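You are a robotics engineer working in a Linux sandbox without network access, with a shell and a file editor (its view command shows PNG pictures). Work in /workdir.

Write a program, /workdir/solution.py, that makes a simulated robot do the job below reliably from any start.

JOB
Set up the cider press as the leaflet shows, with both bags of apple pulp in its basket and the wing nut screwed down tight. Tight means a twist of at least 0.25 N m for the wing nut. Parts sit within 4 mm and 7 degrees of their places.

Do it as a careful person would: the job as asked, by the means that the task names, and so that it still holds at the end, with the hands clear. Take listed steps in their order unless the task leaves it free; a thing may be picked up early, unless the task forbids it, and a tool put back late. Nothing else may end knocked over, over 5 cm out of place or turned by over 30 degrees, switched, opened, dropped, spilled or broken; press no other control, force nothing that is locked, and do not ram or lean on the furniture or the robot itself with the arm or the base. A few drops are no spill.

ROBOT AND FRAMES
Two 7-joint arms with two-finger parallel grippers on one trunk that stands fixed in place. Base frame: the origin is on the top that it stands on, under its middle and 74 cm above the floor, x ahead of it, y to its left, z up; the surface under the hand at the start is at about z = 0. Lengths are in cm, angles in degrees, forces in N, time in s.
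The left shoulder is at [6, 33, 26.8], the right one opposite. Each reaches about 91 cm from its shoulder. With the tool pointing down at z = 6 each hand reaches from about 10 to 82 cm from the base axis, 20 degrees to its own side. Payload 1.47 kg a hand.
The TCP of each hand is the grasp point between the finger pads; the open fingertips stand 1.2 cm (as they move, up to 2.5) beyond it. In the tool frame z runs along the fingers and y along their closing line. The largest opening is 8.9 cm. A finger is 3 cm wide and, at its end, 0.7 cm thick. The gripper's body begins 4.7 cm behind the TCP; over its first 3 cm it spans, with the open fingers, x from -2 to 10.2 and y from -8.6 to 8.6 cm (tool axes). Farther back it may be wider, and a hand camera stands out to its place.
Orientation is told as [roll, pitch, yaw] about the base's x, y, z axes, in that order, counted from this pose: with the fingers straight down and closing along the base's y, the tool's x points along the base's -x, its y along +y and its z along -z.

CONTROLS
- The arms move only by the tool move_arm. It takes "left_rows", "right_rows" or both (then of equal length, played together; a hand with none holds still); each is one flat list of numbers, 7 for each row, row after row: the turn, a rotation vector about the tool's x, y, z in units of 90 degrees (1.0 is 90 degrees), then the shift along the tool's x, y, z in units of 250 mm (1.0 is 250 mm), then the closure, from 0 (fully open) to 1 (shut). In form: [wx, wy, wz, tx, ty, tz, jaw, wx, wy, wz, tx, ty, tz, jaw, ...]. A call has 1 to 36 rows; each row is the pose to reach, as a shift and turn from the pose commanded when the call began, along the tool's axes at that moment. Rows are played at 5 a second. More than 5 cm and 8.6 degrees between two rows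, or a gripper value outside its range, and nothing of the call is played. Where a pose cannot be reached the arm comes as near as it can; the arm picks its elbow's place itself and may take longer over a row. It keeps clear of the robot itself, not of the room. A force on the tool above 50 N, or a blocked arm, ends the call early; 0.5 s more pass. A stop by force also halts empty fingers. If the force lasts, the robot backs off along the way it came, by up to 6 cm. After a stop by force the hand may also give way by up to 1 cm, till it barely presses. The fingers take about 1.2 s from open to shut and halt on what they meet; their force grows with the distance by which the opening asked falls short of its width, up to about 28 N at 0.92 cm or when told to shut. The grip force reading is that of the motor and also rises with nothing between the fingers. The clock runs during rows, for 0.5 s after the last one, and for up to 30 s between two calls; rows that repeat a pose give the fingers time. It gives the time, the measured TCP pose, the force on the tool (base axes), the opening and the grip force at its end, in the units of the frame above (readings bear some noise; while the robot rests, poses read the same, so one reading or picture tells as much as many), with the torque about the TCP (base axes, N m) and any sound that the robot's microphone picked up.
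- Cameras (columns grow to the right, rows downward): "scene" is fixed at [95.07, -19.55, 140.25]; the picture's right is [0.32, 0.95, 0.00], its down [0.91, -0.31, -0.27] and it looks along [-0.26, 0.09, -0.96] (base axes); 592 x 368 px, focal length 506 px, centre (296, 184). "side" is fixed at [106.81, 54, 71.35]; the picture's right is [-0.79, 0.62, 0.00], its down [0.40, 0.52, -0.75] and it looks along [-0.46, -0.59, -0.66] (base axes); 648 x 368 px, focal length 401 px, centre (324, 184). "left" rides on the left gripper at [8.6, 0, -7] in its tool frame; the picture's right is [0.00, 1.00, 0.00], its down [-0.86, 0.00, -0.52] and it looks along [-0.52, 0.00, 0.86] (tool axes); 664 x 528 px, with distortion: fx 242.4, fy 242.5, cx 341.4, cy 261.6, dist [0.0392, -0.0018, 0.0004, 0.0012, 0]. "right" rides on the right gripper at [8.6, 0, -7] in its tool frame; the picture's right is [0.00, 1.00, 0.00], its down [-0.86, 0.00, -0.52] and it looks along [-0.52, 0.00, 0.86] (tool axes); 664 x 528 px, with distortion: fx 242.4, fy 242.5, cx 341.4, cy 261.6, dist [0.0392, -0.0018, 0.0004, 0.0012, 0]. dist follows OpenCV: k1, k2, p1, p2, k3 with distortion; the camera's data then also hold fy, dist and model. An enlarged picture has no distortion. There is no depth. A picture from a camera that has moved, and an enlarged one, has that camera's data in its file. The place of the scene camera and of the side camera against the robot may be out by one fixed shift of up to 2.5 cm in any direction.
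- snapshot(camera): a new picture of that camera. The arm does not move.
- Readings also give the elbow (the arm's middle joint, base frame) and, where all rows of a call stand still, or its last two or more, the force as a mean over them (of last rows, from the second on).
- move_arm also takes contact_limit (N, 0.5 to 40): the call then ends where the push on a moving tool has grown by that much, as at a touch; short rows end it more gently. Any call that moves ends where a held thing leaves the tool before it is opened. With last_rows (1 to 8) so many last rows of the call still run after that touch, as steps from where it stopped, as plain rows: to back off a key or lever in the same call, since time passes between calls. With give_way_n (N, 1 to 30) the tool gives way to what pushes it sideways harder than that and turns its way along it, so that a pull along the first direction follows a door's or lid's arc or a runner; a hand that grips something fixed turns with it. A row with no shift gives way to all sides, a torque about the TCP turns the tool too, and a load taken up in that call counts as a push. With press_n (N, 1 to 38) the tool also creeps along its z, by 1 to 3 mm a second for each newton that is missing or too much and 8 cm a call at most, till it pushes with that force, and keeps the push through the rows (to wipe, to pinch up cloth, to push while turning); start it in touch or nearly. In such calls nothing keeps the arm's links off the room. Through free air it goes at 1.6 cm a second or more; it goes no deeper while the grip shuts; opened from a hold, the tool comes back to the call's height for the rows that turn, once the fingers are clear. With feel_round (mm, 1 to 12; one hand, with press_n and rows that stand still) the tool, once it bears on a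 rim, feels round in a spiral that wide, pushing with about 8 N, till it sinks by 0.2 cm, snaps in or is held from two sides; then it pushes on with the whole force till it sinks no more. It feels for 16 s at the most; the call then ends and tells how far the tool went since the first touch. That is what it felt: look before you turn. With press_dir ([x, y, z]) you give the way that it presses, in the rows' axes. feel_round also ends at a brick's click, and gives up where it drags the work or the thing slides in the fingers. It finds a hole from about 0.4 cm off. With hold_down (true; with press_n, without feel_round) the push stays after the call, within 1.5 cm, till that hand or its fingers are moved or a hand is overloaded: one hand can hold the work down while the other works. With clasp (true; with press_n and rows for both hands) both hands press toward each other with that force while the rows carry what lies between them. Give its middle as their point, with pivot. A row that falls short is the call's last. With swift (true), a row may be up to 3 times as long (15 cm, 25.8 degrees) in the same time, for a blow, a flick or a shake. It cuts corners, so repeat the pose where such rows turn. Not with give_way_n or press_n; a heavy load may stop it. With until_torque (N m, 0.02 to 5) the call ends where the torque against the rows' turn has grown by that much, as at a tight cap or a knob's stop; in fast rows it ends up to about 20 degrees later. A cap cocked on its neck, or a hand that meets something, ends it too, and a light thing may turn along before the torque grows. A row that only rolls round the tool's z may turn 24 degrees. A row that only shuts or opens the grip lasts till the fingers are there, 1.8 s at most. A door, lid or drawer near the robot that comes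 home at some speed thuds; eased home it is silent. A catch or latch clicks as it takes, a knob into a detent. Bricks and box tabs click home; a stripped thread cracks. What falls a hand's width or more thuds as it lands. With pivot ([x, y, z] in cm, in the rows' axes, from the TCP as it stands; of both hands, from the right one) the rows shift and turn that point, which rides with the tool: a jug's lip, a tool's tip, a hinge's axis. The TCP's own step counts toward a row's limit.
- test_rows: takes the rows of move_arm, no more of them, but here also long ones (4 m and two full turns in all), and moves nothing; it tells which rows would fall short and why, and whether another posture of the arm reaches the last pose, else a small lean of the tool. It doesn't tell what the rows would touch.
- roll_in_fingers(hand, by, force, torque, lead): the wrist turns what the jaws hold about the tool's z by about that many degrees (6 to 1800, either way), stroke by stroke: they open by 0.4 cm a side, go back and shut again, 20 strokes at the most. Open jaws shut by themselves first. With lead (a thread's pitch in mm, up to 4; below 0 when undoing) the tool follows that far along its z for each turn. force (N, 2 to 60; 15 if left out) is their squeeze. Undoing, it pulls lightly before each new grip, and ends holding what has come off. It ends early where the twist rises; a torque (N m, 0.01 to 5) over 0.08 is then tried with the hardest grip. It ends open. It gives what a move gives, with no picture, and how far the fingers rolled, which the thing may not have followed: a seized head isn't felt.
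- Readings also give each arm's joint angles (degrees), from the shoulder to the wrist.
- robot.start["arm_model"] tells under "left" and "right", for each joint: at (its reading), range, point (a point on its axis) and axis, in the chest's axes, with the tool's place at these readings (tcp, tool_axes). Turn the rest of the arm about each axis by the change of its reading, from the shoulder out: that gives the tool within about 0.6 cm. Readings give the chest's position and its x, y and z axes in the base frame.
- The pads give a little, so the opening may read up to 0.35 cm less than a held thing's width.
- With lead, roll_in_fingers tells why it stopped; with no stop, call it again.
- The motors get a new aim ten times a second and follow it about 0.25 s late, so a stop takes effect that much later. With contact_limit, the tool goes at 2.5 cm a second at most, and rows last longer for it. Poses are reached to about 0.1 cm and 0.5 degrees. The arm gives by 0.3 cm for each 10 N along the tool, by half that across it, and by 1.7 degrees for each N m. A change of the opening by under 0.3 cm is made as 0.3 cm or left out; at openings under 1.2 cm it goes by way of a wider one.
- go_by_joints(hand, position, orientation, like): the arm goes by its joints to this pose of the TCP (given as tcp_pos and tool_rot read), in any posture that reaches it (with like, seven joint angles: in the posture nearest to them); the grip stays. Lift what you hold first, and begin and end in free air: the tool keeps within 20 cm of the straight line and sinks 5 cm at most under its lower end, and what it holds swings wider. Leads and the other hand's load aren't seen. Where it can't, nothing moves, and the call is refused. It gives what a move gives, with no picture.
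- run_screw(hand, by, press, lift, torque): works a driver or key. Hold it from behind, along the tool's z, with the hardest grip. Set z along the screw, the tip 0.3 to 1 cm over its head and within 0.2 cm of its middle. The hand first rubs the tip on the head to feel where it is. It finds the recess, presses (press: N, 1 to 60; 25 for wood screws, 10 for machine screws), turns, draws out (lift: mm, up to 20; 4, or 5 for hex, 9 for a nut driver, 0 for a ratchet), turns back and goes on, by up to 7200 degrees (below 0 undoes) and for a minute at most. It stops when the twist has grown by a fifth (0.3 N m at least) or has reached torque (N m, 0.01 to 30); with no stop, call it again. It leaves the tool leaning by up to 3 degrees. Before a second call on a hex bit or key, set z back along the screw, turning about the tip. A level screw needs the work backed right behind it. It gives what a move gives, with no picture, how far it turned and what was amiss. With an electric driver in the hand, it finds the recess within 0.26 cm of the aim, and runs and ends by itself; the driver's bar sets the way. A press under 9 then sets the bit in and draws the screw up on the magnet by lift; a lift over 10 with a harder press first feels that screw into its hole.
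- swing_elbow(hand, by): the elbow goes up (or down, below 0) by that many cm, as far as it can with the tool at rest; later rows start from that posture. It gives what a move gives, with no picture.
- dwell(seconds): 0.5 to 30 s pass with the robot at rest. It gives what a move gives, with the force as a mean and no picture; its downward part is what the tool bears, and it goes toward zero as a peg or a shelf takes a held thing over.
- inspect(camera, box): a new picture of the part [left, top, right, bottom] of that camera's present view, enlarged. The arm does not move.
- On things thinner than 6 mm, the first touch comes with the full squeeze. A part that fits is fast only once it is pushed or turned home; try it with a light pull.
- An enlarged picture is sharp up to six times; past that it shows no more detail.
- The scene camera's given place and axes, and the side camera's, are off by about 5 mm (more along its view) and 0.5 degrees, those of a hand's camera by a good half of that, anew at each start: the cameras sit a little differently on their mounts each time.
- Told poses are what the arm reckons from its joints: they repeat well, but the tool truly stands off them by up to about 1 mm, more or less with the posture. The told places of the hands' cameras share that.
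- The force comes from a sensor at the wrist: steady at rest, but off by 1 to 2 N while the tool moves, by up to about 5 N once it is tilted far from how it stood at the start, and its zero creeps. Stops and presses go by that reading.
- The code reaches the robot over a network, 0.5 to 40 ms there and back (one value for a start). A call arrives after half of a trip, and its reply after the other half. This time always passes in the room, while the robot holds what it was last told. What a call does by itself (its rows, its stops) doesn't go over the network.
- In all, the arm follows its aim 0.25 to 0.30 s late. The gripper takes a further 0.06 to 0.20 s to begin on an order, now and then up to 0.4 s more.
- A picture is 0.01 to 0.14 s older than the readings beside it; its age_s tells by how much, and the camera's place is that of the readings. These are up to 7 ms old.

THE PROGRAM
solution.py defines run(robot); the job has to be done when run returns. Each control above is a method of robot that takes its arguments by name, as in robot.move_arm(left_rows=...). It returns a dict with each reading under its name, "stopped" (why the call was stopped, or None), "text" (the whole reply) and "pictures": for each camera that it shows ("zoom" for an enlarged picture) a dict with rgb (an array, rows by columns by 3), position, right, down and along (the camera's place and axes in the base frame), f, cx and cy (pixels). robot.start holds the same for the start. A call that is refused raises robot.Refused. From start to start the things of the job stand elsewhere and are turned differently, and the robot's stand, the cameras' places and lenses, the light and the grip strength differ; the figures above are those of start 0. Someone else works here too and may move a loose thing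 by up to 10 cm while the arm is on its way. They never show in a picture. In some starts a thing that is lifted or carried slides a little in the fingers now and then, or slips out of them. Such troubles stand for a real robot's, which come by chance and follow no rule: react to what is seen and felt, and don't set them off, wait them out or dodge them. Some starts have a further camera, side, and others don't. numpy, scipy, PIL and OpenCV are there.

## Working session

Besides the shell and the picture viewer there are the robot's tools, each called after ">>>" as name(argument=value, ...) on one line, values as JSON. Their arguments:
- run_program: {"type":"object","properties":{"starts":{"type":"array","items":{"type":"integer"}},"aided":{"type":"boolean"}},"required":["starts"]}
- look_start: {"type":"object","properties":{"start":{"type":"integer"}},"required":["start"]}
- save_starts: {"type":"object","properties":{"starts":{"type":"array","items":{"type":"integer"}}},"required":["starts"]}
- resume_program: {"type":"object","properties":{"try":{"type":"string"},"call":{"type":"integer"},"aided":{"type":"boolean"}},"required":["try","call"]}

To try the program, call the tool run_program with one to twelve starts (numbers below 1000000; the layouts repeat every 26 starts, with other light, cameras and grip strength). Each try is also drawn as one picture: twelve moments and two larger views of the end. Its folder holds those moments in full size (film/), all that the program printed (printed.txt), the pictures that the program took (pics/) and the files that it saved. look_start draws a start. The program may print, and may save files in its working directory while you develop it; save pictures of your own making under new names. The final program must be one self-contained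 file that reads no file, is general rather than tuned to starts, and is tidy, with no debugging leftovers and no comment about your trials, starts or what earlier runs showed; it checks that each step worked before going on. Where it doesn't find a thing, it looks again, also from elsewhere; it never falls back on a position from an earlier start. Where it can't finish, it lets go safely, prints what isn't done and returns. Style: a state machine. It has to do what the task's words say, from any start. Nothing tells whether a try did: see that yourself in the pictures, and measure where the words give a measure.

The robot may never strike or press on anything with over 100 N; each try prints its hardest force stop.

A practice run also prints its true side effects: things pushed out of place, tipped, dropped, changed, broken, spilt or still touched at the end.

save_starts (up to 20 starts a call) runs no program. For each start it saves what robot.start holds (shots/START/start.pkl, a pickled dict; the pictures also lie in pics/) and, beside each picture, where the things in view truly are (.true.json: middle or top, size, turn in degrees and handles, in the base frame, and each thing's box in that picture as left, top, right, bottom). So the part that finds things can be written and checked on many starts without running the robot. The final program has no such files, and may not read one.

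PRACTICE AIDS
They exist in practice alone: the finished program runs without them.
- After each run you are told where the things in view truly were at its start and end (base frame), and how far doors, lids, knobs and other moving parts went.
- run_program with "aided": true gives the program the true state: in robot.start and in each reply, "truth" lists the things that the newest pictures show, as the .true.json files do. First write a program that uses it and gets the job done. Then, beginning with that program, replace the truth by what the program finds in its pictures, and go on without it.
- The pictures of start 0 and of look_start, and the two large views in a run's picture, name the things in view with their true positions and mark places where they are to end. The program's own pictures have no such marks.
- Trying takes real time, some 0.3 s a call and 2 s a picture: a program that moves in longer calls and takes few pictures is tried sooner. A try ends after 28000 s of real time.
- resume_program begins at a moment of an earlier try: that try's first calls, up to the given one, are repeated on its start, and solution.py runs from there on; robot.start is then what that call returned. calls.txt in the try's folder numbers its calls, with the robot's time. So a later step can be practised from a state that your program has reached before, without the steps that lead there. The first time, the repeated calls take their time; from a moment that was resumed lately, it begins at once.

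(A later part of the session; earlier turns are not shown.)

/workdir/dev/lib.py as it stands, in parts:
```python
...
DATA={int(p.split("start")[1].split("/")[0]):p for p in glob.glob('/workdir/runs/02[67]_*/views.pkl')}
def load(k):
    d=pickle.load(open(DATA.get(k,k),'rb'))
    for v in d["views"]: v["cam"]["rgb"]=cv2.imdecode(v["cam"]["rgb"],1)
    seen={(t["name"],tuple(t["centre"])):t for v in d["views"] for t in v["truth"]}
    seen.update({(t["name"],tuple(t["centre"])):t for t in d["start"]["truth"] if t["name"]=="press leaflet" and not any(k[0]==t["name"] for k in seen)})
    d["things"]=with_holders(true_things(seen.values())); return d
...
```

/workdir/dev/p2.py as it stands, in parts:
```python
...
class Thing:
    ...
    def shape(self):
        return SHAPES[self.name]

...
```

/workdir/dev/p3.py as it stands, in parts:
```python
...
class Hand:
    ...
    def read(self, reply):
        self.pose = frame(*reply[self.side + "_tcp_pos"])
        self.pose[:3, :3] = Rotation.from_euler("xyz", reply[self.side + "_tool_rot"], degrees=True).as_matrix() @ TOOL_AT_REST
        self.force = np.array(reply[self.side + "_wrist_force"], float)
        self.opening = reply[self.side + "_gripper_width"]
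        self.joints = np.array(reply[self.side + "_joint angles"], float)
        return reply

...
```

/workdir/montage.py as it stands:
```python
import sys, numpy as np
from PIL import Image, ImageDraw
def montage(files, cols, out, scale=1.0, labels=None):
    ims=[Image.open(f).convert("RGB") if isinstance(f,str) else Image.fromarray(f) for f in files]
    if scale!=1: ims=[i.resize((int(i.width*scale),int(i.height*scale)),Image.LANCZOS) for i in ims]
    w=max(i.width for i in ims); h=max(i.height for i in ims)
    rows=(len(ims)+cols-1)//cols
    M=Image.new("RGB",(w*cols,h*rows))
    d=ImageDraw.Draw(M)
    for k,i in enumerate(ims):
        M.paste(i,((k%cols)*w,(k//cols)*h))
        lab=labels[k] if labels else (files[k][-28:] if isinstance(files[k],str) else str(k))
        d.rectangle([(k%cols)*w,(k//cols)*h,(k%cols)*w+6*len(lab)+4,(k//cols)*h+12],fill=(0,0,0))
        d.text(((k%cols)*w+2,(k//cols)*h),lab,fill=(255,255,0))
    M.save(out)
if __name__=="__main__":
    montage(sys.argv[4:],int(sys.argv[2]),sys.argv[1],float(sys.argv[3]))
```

View /workdir/v/a.png

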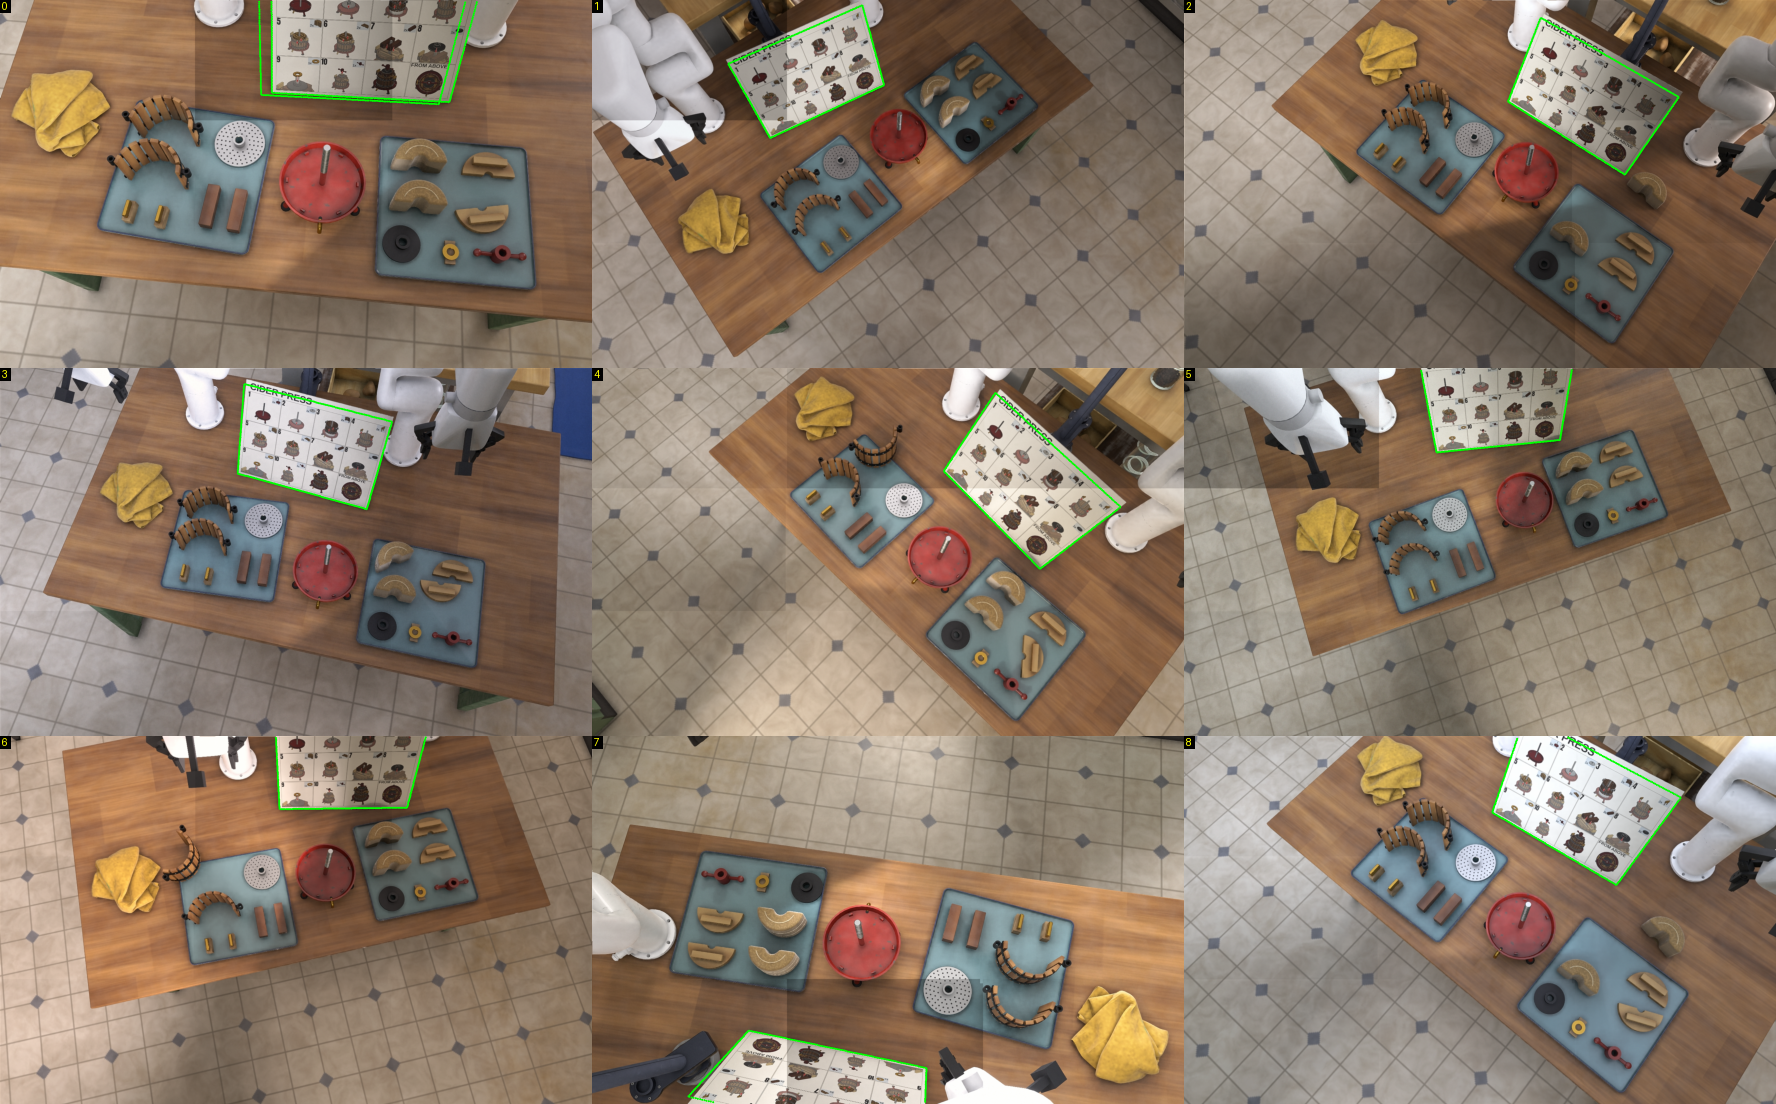

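```bash
cd /workdir && cat > dev/t13.py <<'E'
exec(open('/workdir/dev/lib.py').read())
for k in sorted(DATA):
    d=pickle.load(open(DATA[k],'rb')); seq=[("start",d["start"]["truth"],None)]+[(v["tag"],v["truth"],v) for v in d["views"]]; last=None; out=[]
    for i,(tag,tr,v) in enumerate(seq):
        for t in tr:
            if t["name"]=="press leaflet" and (t["centre"],t["yaw"])!=last: last=(t["centre"],t["yaw"]); out.append((i,tag,v and v["side"],*last))
    print(k,d["start"]["left_joint angles"],out)
d=pickle.load(open(DATA[26],'rb')); m=d["start"]["arm_model"]
for s in m: print(s,{k:np.round(v,2).tolist() for k,v in m[s].items() if k in("at","point","axis","range")})
E
python3 dev/t13.py; ls runs/026_start26 runs/026_start26/film; head -8 runs/026_start26/calls.txt
```

```text
26 [39.9, -12.9, -1.5, 116.2, -0.4, 76.8, -141.6] [(0, 'start', None, [19.5, 3.8, 13.3], 92.0), (22, 'pan', 'right', [20.3, 1.3, 13.3], 92.0)]
27 [62.7, -25.0, -23.5, 114.8, -9.7, 88.2, -138.4] [(0, 'start', None, [21.2, -6.0, 13.3], 91.0)]
28 [67.4, -40.3, -28.4, 127.3, -17.9, 89.6, -134.8] [(0, 'start', None, [19.8, 2.0, 13.3], 80.0)]
29 [36.9, -14.3, 0.4, 119.1, 0.1, 75.1, -142.7] [(0, 'start', None, [19.2, -2.4, 13.3], 92.0)]
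30 [63.8, -44.2, -24.4, 122.4, -16.9, 98.7, -137.0] [(0, 'start', None, [18.2, 5.4, 13.3], 85.0)]
32 [39.9, -11.9, -1.2, 107.8, -0.2, 84.1, -141.3] [(0, 'start', None, [21.2, 1.1, 13.3], 84.0)]
33 [39.2, -18.9, -4.0, 116.4, -1.3, 82.4, -144.4] [(0, 'start', None, [20.5, 4.4, 13.3], 77.0)]
34 [37.2, -23.4, -16.1, 125.1, -6.5, 77.4, -156.2] [(0, 'start', None, [18.6, -1.6, 13.3], 96.0)]
35 [25.4, 9.4, 15.7, 83.7, -2.5, 87.3, -139.0] [(0, 'start', None, [20.7, -0.5, 13.3], 78.0)]
37 [65.5, -34.9, -26.9, 124.3, -15.0, 87.6, -136.4] [(14, 'pan', 'left', [20.0, -23.1, 13.3], 132.0)]
left {'at': [39.87, -12.88, -1.46, 116.15, -0.38, 76.79, -141.6], 'range': [[-175.0, 175.0], [-116.0, 118.0], [-175.0, 175.0], [-3.0, 181.0], [-175.0, 175.0], [-95.0, 178.0], [-175.0, 175.0]], 'point': [[6.0, 33.0, 0.0], [6.0, 33.0, 0.0], [0.99, 37.19, 28.57], [5.0, 34.01, 29.74], [32.5, 12.17, 29.41], [32.5, 12.17, 29.41], [38.44, 7.45, 19.71]], 'axis': [[0.0, 0.0, -1.0], [0.64, 0.77, 0.0], [0.17, -0.14, -0.97], [0.62, 0.78, -0.01], [-0.76, 0.61, 0.23], [0.62, 0.78, 0.0], [0.0, -0.0, 1.0]]}
right {'at': [72.68, -44.53, -41.83, 127.97, -27.89, 88.51, -138.94], 'range': [[-175.0, 175.0], [-116.0, 118.0], [-175.0, 175.0], [-3.0, 181.0], [-175.0, 175.0], [-95.0, 178.0], [-175.0, 175.0]], 'point': [[6.0, -33.0, 0.0], [6.0, -33.0, 0.0], [-0.12, -52.61, 20.89], [4.06, -50.99, 23.64], [32.43, -31.17, 29.57], [32.43, -31.17, 29.57], [38.16, -26.19, 19.86]], 'axis': [[0.0, 0.0, 1.0], [-0.95, 0.3, 0.0], [-0.21, -0.67, 0.71], [-0.57, 0.68, 0.47], [0.76, 0.66, -0.03], [-0.66, 0.76, 0.0], [-0.0, -0.0, -1.0]]}
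runs/026_start26:
calls.txt
film
film.png
pics
printed.txt
solution.py
views.pkl

runs/026_start26/film:
00_0s.png
01_7s.png
02_29s.png
03_35s.png
04_50s.png
05_57s.png
06_70s.png
07_75s.png
08_88s.png
09_96s.png
10_110s.png
11_110s.png
1 1.4 s move_arm
2 5.0 s go_by_joints
3 7.2 s move_arm
4 10.8 s go_by_joints
5 10.8 s inspect
6 10.9 s inspect
7 10.9 s inspect
8 10.9 s inspect
```

```bash
cd /workdir && python3 - <<'E'
import sys; sys.path.insert(0,'.')
from montage import montage
import glob,cv2
fs=sorted(glob.glob('runs/026_start26/film/*.png'))
print(cv2.imread(fs[0]).shape)
montage([fs[i] for i in (1,2,3,4,5,6)],3,'v/a.png',590/cv2.imread(fs[0]).shape[1])
E
sed -n 14,45p runs/026_start26/calls.txt | tr '\n' ';'; ls runs/026_start26/pics | head -5; python3 -c "
import json;d=json.load(open('runs/026_start26/pics/'+sorted(__import__('os').listdir('runs/026_start26/pics'))[0]));print(d)"
```

```text
(400, 640, 3)
14 23.7 s move_arm;15 23.8 s inspect;16 27.8 s move_arm;17 27.8 s inspect;18 29.4 s move_arm;19 29.4 s inspect;20 31.1 s move_arm;21 31.1 s inspect;22 35.1 s move_arm;23 35.2 s inspect;24 38.0 s move_arm;25 38.0 s inspect;26 41.5 s move_arm;27 41.5 s inspect;28 43.1 s move_arm;29 43.1 s inspect;30 46.4 s move_arm;31 46.4 s inspect;32 50.0 s move_arm;33 50.0 s inspect;34 50.9 s swing_elbow;35 56.7 s move_arm;36 56.8 s inspect;37 58.8 s move_arm;38 58.8 s inspect;39 62.9 s move_arm;40 66.0 s move_arm;41 66.1 s inspect;42 70.2 s move_arm;43 70.3 s inspect;44 71.2 s swing_elbow;45 73.6 s move_arm;000_left.json
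000_left.png
000_right.json
000_right.png
000_scene.json
{'position': [29.75, 7.55, 38.53], 'right': [0.0028, 1.0, -0.0008], 'down': [0.8559, -0.002, 0.5171], 'along': [0.5171, -0.0022, -0.8559], 'f': 242.4, 'cx': 341.4, 'cy': 261.6, 'fy': 242.5, 'dist': [0.0392, -0.0018, 0.0004, 0.0012, 0], 'model': 'radial', 'age_s': 0.046}
```

View /workdir/v/a.png

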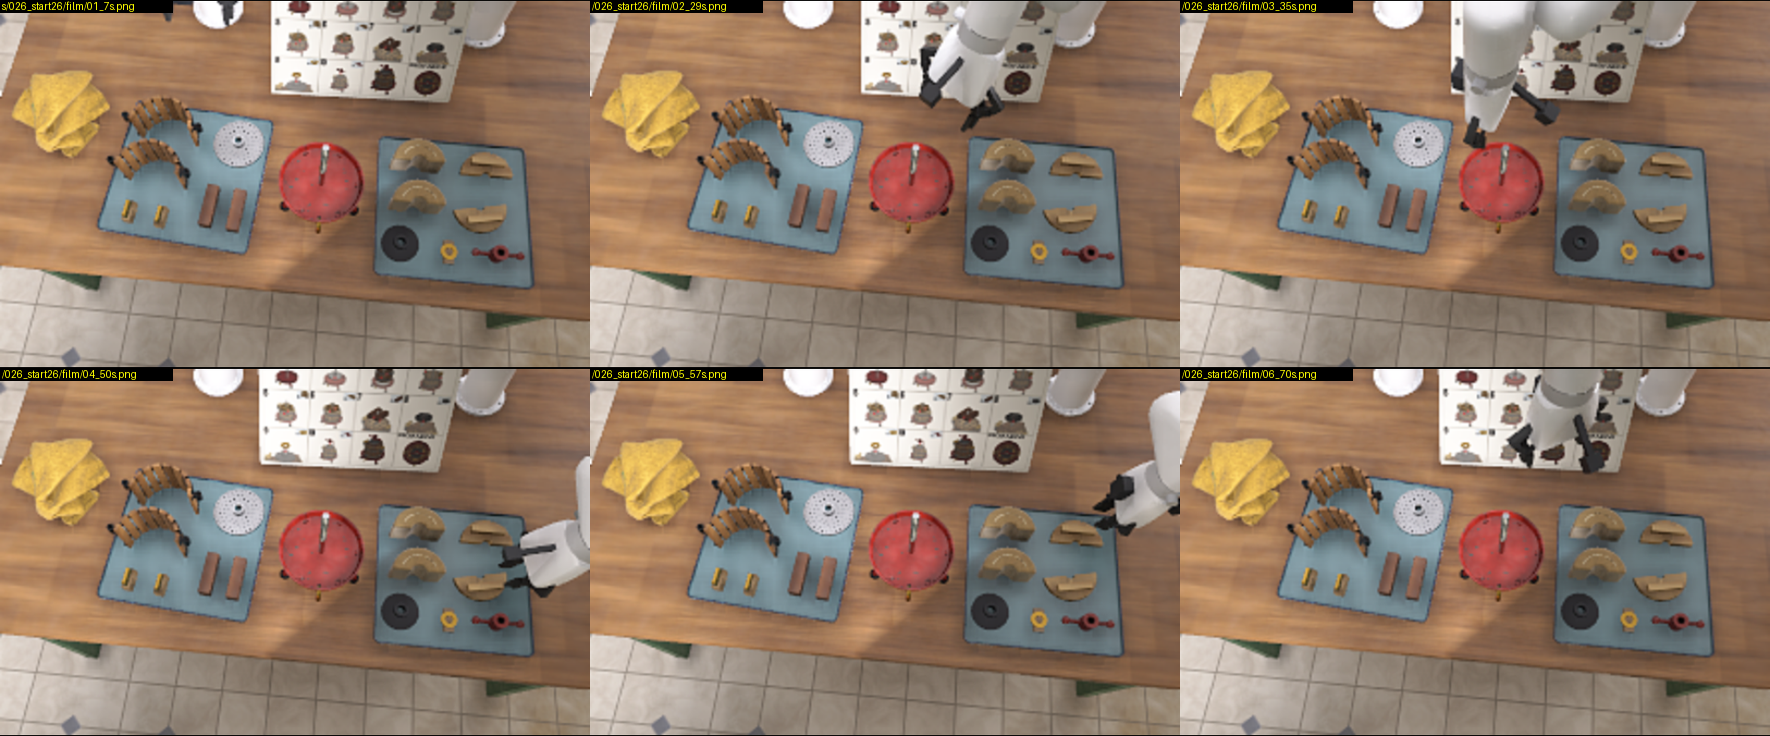

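```bash
cd /workdir; wc -l dev/*.py; cat dev/p1.py dev/p2.py
```

```text
    13 dev/e1.py
    27 dev/e2.py
    20 dev/e3.py
    38 dev/e4.py
    15 dev/e5.py
    50 dev/e6.py
    26 dev/e7.py
    49 dev/kin.py
    54 dev/lib.py
    82 dev/lib0.py
    82 dev/p1.py
   227 dev/p2.py
   230 dev/p3.py
   250 dev/p4.py
    84 dev/p5.py
     9 dev/sheet.py
    13 dev/t1.py
    23 dev/t10.py
    11 dev/t11.py
    10 dev/t12.py
     9 dev/t13.py
     8 dev/t2.py
    24 dev/t3.py
    22 dev/t4.py
    22 dev/t5.py
    11 dev/t6.py
    14 dev/t7.py
    12 dev/t8.py
    36 dev/t9.py
    13 dev/t_dbg.py
    14 dev/t_plan.py
    22 dev/truth.py
    20 dev/viz.py
    93 dev/x1.py
    26 dev/x2.py
    12 dev/x3.py
    21 dev/x4.py
    10 dev/x5.py
   104 dev/x6.py
    58 dev/x7.py
    10 dev/xb.py
  1874 total
"""Set up the cider press as its leaflet shows, then screw the wing nut down.

Lengths are in cm and angles in degrees. A pose is a 4 x 4 matrix in the robot's base frame.
The press frame stands on the table under the spindle, with x toward the spout.
"""
import math
from collections import defaultdict
from dataclasses import dataclass
from functools import cached_property, lru_cache

import cv2
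import numpy as np
from scipy.spatial import ConvexHull
from scipy.spatial.transform import Rotation

TRAY_FLOOR = 0.4
SPINDLE_TOP = 22.3
FULL_OPENING = 8.88
ANY_TURN = 24
TOOL_AT_REST = np.diag([-1.0, 1.0, -1.0])


class Trouble(Exception):
    """A step did not go as planned."""


# ---------------------------------------------------------------- poses

def wrap(angle):
    return (angle + 180) % 360 - 180


def frame(x=0.0, y=0.0, z=0.0, yaw=0.0):
    c, s = math.cos(math.radians(yaw)), math.sin(math.radians(yaw))
    return np.array([[c, -s, 0, x], [s, c, 0, y], [0, 0, 1, z], [0, 0, 0, 1.0]])


def tool_frame(position, heading, tilt=0.0):
    """Fingers down, camera toward `heading`; `tilt` turns about the closing line and lowers the camera."""
    c, s = math.cos(math.radians(tilt)), math.sin(math.radians(tilt))
    return frame(*position, heading) @ np.array([[c, 0, -s, 0], [0, -1, 0, 0], [-s, 0, -c, 0], [0, 0, 0, 1.0]])


def raised(pose, by):
    return frame(z=by) @ pose


def moved(pose, points):
    return points @ np.swapaxes(pose[..., :3, :3], -1, -2) + pose[..., None, :3, 3]


def yaw_of(pose):
    return math.degrees(math.atan2(pose[1, 0], pose[0, 0]))


def lean_of(pose):
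    return math.degrees(math.acos(min(1.0, pose[2, 2])))


def heading_of(tool):
    return math.degrees(math.atan2(tool[0, 1], -tool[1, 1]))


def tilt_of(tool):
    return math.degrees(math.atan2(-tool[2, 0], -tool[2, 2]))


def apart(a, b):
    """Distance and angle between two poses."""
    turn = Rotation.from_matrix(a[:3, :3].T @ b[:3, :3]).magnitude()
    return np.linalg.norm(a[:3, 3] - b[:3, 3]), math.degrees(turn)


def between(a, b, share):
    pose = np.eye(4)
    turn = Rotation.from_matrix(a[:3, :3].T @ b[:3, :3]).as_rotvec()
    pose[:3, :3] = a[:3, :3] @ Rotation.from_rotvec(turn * share).as_matrix()
    pose[:3, 3] = a[:3, 3] + (b[:3, 3] - a[:3, 3]) * share
    return pose


inverse = np.linalg.inv


# ---------------------------------------------------------------- shapes

def unit(vectors):
    return vectors / (np.linalg.norm(vectors, axis=-1, keepdims=True) + 1e-12)


def arc(radius, first=0.0, last=360.0, steps=None, x=0.0, y=0.0):
    steps = steps or max(3, math.ceil(abs(last - first) / min(12, 20 / radius)))
    angles = np.radians(np.linspace(first, last, steps + 1))
    return np.c_[x + radius * np.cos(angles), y + radius * np.sin(angles)]


def oblong(length, width, x=0.0, y=0.0, turn=0.0):
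    corners = np.array([[1, 1, 0], [-1, 1, 0], [-1, -1, 0], [1, -1, 0], [1, 1, 0]]) * [length / 2, width / 2, 0]
    return moved(frame(yaw=turn), corners + [x, y, 0])[:, :2]


def half_ring(inner, outer, chord):
    a, b = (math.degrees(math.acos(chord / radius)) for radius in (outer, inner))
    return np.r_[arc(outer, -a, a, 44), arc(inner, b, -b, 12), arc(outer, -a, a)[:1]]


def level(outline, z):
    return np.c_[outline, np.full(len(outline), z)]


def slab(low, high):
    """Corners of a body between two rectangles, each given as x0, x1, y0, y1, z."""
    return np.array([[[[x, y, r[4]] for y in r[2:4]] for x in r[:2]] for r in (low, high)], float)


def planes_of(bodies):
    """The bounding planes of convex bodies, filled up to the same count for each."""
    planes = [np.unique(ConvexHull(body.reshape(-1, 3)).equations.round(4), axis=0) for body in bodies]
    return np.array([np.resize(each, (max(map(len, planes)), 4)) for each in planes], np.float32)


class Shape:
    """A rigid thing: convex bodies that take up room, edges that a camera can see, and patches of known colour."""

    def __init__(self):
        self.bodies, self.patches = [], []
        self.symmetry = 1                   # how many turns about the upright leave it the same
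        self.search_step = 0.5
        self.edges = np.zeros((0, 5, 3))    # middle, direction, the normals of its two faces, length

    @cached_property
    def planes(self):
        return planes_of(self.bodies)

    @cached_property
    def corners(self):
        return np.concatenate(self.bodies)

    def lines(self, starts, ends, one_face, other_face):
        lengths = np.linalg.norm(ends - starts, axis=-1).ravel()
        counts = np.ceil(lengths / 0.4 + 1e-6).astype(int)
        starts, ends, one_face, other_face = (np.repeat(np.broadcast_to(a, starts.shape).reshape(-1, 3), counts, 0)
                                              for a in (starts, ends, one_face, other_face))
        shares = np.concatenate([(np.arange(count) + 0.5) / count for count in counts])[:, None]
        sizes = np.repeat(lengths / counts, counts)[:, None] * np.ones(3)
        self.edges = np.r_[self.edges, np.stack([starts + shares * (ends - starts), unit(ends - starts), one_face, other_face, sizes], 1)]

    def surface(self, rings):
        """The edges of a surface through closed outlines, the outside lying to the right of their run from the first to the last."""
        grid = np.array(rings, float)
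        up, round_ = np.diff(grid, axis=0), np.diff(grid, axis=1)
        normals = unit(np.cross(round_[:-1] + round_[1:], up[:, :-1] + up[:, 1:]))
        cap = np.broadcast_to([0, 0, 1.0], normals[:1].shape)
        self.lines(grid[:, :-1], grid[:, 1:], np.r_[-cap, normals], np.r_[normals, cap])
        self.lines(grid[:-1, :-1], grid[1:, :-1], np.roll(normals, 1, axis=1), normals)

    def turned(self, profile, x=0.0, y=0.0):
        """A surface of revolution through (radius, z) pairs, from its foot up."""
        steps = len(arc(max(radius for radius, _ in profile))) - 1
        self.surface([level(arc(radius, steps=steps, x=x, y=y), z) for radius, z in profile])

    def mark(self, outline, z):
        """A line on a level face."""
        self.lines(level(outline[:-1], z), level(outline[1:], z), [0, 0, 1.0], [0, 0, -1.0])

    def body(self, outline, low, high):
        self.bodies.append(np.r_[level(outline, low), level(outline, high)])

    def box(self, outline, low, high):
        self.body(outline[:-1], low, high)
        self.surface([level(outline, low), level(outline, high)])

    def drum(self, radius, low, high, x=0.0, y=0.0):
        self.body(arc(radius, steps=14, x=x, y=y)[:-1], low, high)
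        self.turned([(radius, low), (radius, high)], x, y)

    def wall(self, inner, outer, low, high, first=0, last=360, pieces=16):
        cuts = np.linspace(first, last, pieces + 1)
        for a, b in zip(cuts, cuts[1:]):
            self.body(np.r_[arc(outer, a, b, 2), arc(inner / math.cos(math.radians(b - a) / 2), a, b, 1)], low, high)

    def rod(self, start, end, radius, ball=0.0):
        """A round bar with a ball at its end."""
        start, end = np.array(start, float), np.array(end, float)
        length, pose = np.linalg.norm(end - start), frame(*start)
        pose[:3, :3] = Rotation.align_vectors([end - start], [[0, 0, 1]])[0].as_matrix()
        profile = [(radius, 0), (radius, length)] if not ball else [(radius, 0)] + [
            (r, length + z) for r, z in arc(ball, -math.degrees(math.acos(radius / ball)), 85, 9)]
        self.surface([moved(pose, level(arc(r, steps=20), z)) for r, z in profile])
        self.bodies.append(moved(pose, np.r_[level(arc(radius, steps=6), 0), level(arc(radius, steps=6), length)]))
        if ball:
            self.bodies.append(end + np.concatenate([level(arc(r, steps=6), z) for r, z in arc(ball, -60, 60, 2)]))

    def paint(self, colour, outline, z):
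        self.patches += [(colour, point) for point in level(np.array(outline, float), z)]


def build_shapes():
    shapes = defaultdict(Shape)

    pan = shapes["pan"]
    pan.turned([(8.6, 4.0), (9.1, 5.9), (8.68, 5.9), (8.22, 4.5)])
    pan.body(arc(8.6, steps=16), 4.0, 4.5)
    pan.wall(8.6, 9.0, 4.5, 5.9)
    pan.turned([(0.7, 4.5), (0.7, 22.1), (0.6, SPINDLE_TOP)])
    pan.body(arc(0.7, steps=12), 4.5, 22.2)
    for k in range(6):
        pan.surface([level(oblong(length, 1.0, 7.72 - length / 2, turn=30 + 60 * k), z) for length, z in ((0.54, 4.5), (0.36, 5.2))])
    pan.mark(arc(0.38, 60, 300, 8, x=7.88), 4.5)
    pan.rod((8.6, 0, 4.3), (10.2, 0, 3.8), 0.45, 0.5)
    pan.paint("red", np.r_[arc(3, steps=6), arc(6, steps=10)], 4.5)
    pan.paint("black", [(7.7, 0)], 4.5)
    pan.paint("brass", [(10, 0)], 4.6)

    drain = shapes["drain plate"]
    drain.turned([(5.85, 0), (5.7, 0.6)])
    drain.body(arc(5.7, steps=16), 0, 0.6)
    drain.drum(1.3, 0.6, 2.4)
    drain.mark(arc(0.77), 2.32)
    drain.paint("grey", np.r_[arc(3.7, steps=6), arc(4.65, steps=10)], 0.6)

    basket = shapes["basket half"]
    for k in range(-4, 5):
        basket.box(oblong(0.76, 1.7, 6.35, turn=20 * k), 0, 10)
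    for z in (1.15, 2.25, 7.9, 9.1):
        basket.mark(arc(6.87, -84, 84), z)
    for side in (1, -1):
        basket.drum(0.75, 7.1, 9.05, 1.15, 7.98 * side)
        basket.mark(arc(0.45, x=1.15, y=7.98 * side), 9.05)
    basket.paint("oak", arc(6.35, -80, 80, 8), 10)
    basket.paint("black", [(1.15, 8), (1.15, -8)], 9.0)

    staple = shapes["staple"]
    staple.box(oblong(3.5, 0.75), 2.5, 4.15)
    for side in (1, -1):
        staple.drum(0.25, 0, 2.5, 1.15 * side)
    staple.paint("brass", [(-1, 0), (0, 0), (1, 0)], 4.2)
    shapes["staple holder"].box(oblong(4.4, 1.8), -0.2, 2.38)

    bag = shapes["bag"]
    bag.surface([level(half_ring(1.7 + inset, 5.6 - inset, 0.3 + inset), z) for inset, z in ((0.05, 0.1), (0, 6.5), (0.1, 6.75), (0.35, 6.9))])
    bag.wall(1.8, 5.55, 0, 6.8, -80, 80, 5)
    for radius, z in ((3.53, 6.95), (3.79, 6.95), (5.65, 4.5), (5.65, 2.3)):
        bag.mark(arc(radius, -62, 62), z)
    bag.paint("burlap", np.r_[arc(2.7, -60, 60, 3), arc(4.6, -70, 70, 5)], 7)

    moon = shapes["half-moon plate"]
    moon.surface([level(half_ring(1.0, 5.75, 0.15), z) for z in (0, 1.2)])
    moon.wall(1.0, 5.75, 0, 1.2, -82, 82, 5)
    moon.box(oblong(1.5, 7.2, 3.0), 1.2, 2.8)
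    moon.paint("beech", [(3, y) for y in (-2.8, -1.4, 0, 1.4, 2.8)], 2.8)
    moon.paint("beech", [(1.1, 4.4), (1.1, 2.4), (1.1, -2.4), (1.1, -4.4), (4.8, 0)], 1.2)

    shapes["block"].box(oblong(9.2, 2.6), 0, 2.6)
    shapes["block"].paint("walnut", [(x, 0) for x in (-3.6, -1.8, 0, 1.8, 3.6)], 2.6)

    thrust = shapes["thrust plate"]
    thrust.drum(4.0, 0, 0.5)
    thrust.drum(1.5, 0.9, 2.0)
    thrust.mark(arc(0.8), 1.94)
    thrust.paint("black", arc(2.9, steps=10), 0.5)

    washer = shapes["washer"]
    washer.drum(1.7, 0, 0.4)
    washer.mark(arc(0.84), 0.4)
    washer.paint("brass", arc(1.3, steps=8), 0.4)
    shapes["washer holder"].box(oblong(4.9, 2.15), -0.8, 0)

    nut = shapes["wing nut"]
    nut.drum(1.6, 0, 3.2)
    nut.mark(arc(0.85), 3.2)
    for side in (1, -1):
        nut.rod((1.6 * side, 0, 1.15), (4.6 * side, 0, 1.45), 0.42, 0.8)
    nut.paint("crimson", arc(1.25, steps=6), 3.2)
    nut.paint("crimson", [(4.65, 0), (-4.65, 0)], 1.6)

    leaflet = shapes["leaflet"]
    ridge = np.array([(9.65, 0.2), (-3.75, 26.4), (-9.65, 0.2)])
    leaflet.bodies.append(np.array([(x, y, z) for x, z in ridge for y in (-21, 21)]))
    board = np.array([(x, y, z) for (x, z), y in zip(ridge[[0, 0, 1, 1, 0]], (-21, 21, 21, -21, -21))])
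    leaflet.lines(board[:-1], board[1:], [0, 0, 1.0], [0, 0, -1.0])
    leaflet.patches = [("paper", board[0] + up * (board[3] - board[0]) + [0.1, y, 0]) for up in np.linspace(0.03, 0.97, 5) for y in np.linspace(1, 41, 7)]
    leaflet.search_step = 1.0

    for name in ("staple", "washer"):
        part, holder, both = shapes[name], shapes[name + " holder"], shapes[name + " with holder"]
        both.bodies, both.patches, both.edges = part.bodies + holder.bodies, part.patches, np.r_[part.edges, holder.edges]
        part.symmetry = holder.symmetry = both.symmetry = 2
        part.search_step = both.search_step = 0.35
    shapes["block"].symmetry = nut.symmetry = 2
    drain.symmetry = thrust.symmetry = washer.symmetry = ANY_TURN
    return dict(shapes)


SHAPES = build_shapes()


@dataclass(eq=False)
class Thing:
    name: str
    pose: np.ndarray
    seat: tuple = None

    @property
    def shape(self):
        return SHAPES[self.name]

    def bodies(self):
        return [moved(self.pose, body) for body in self.shape.bodies]
```

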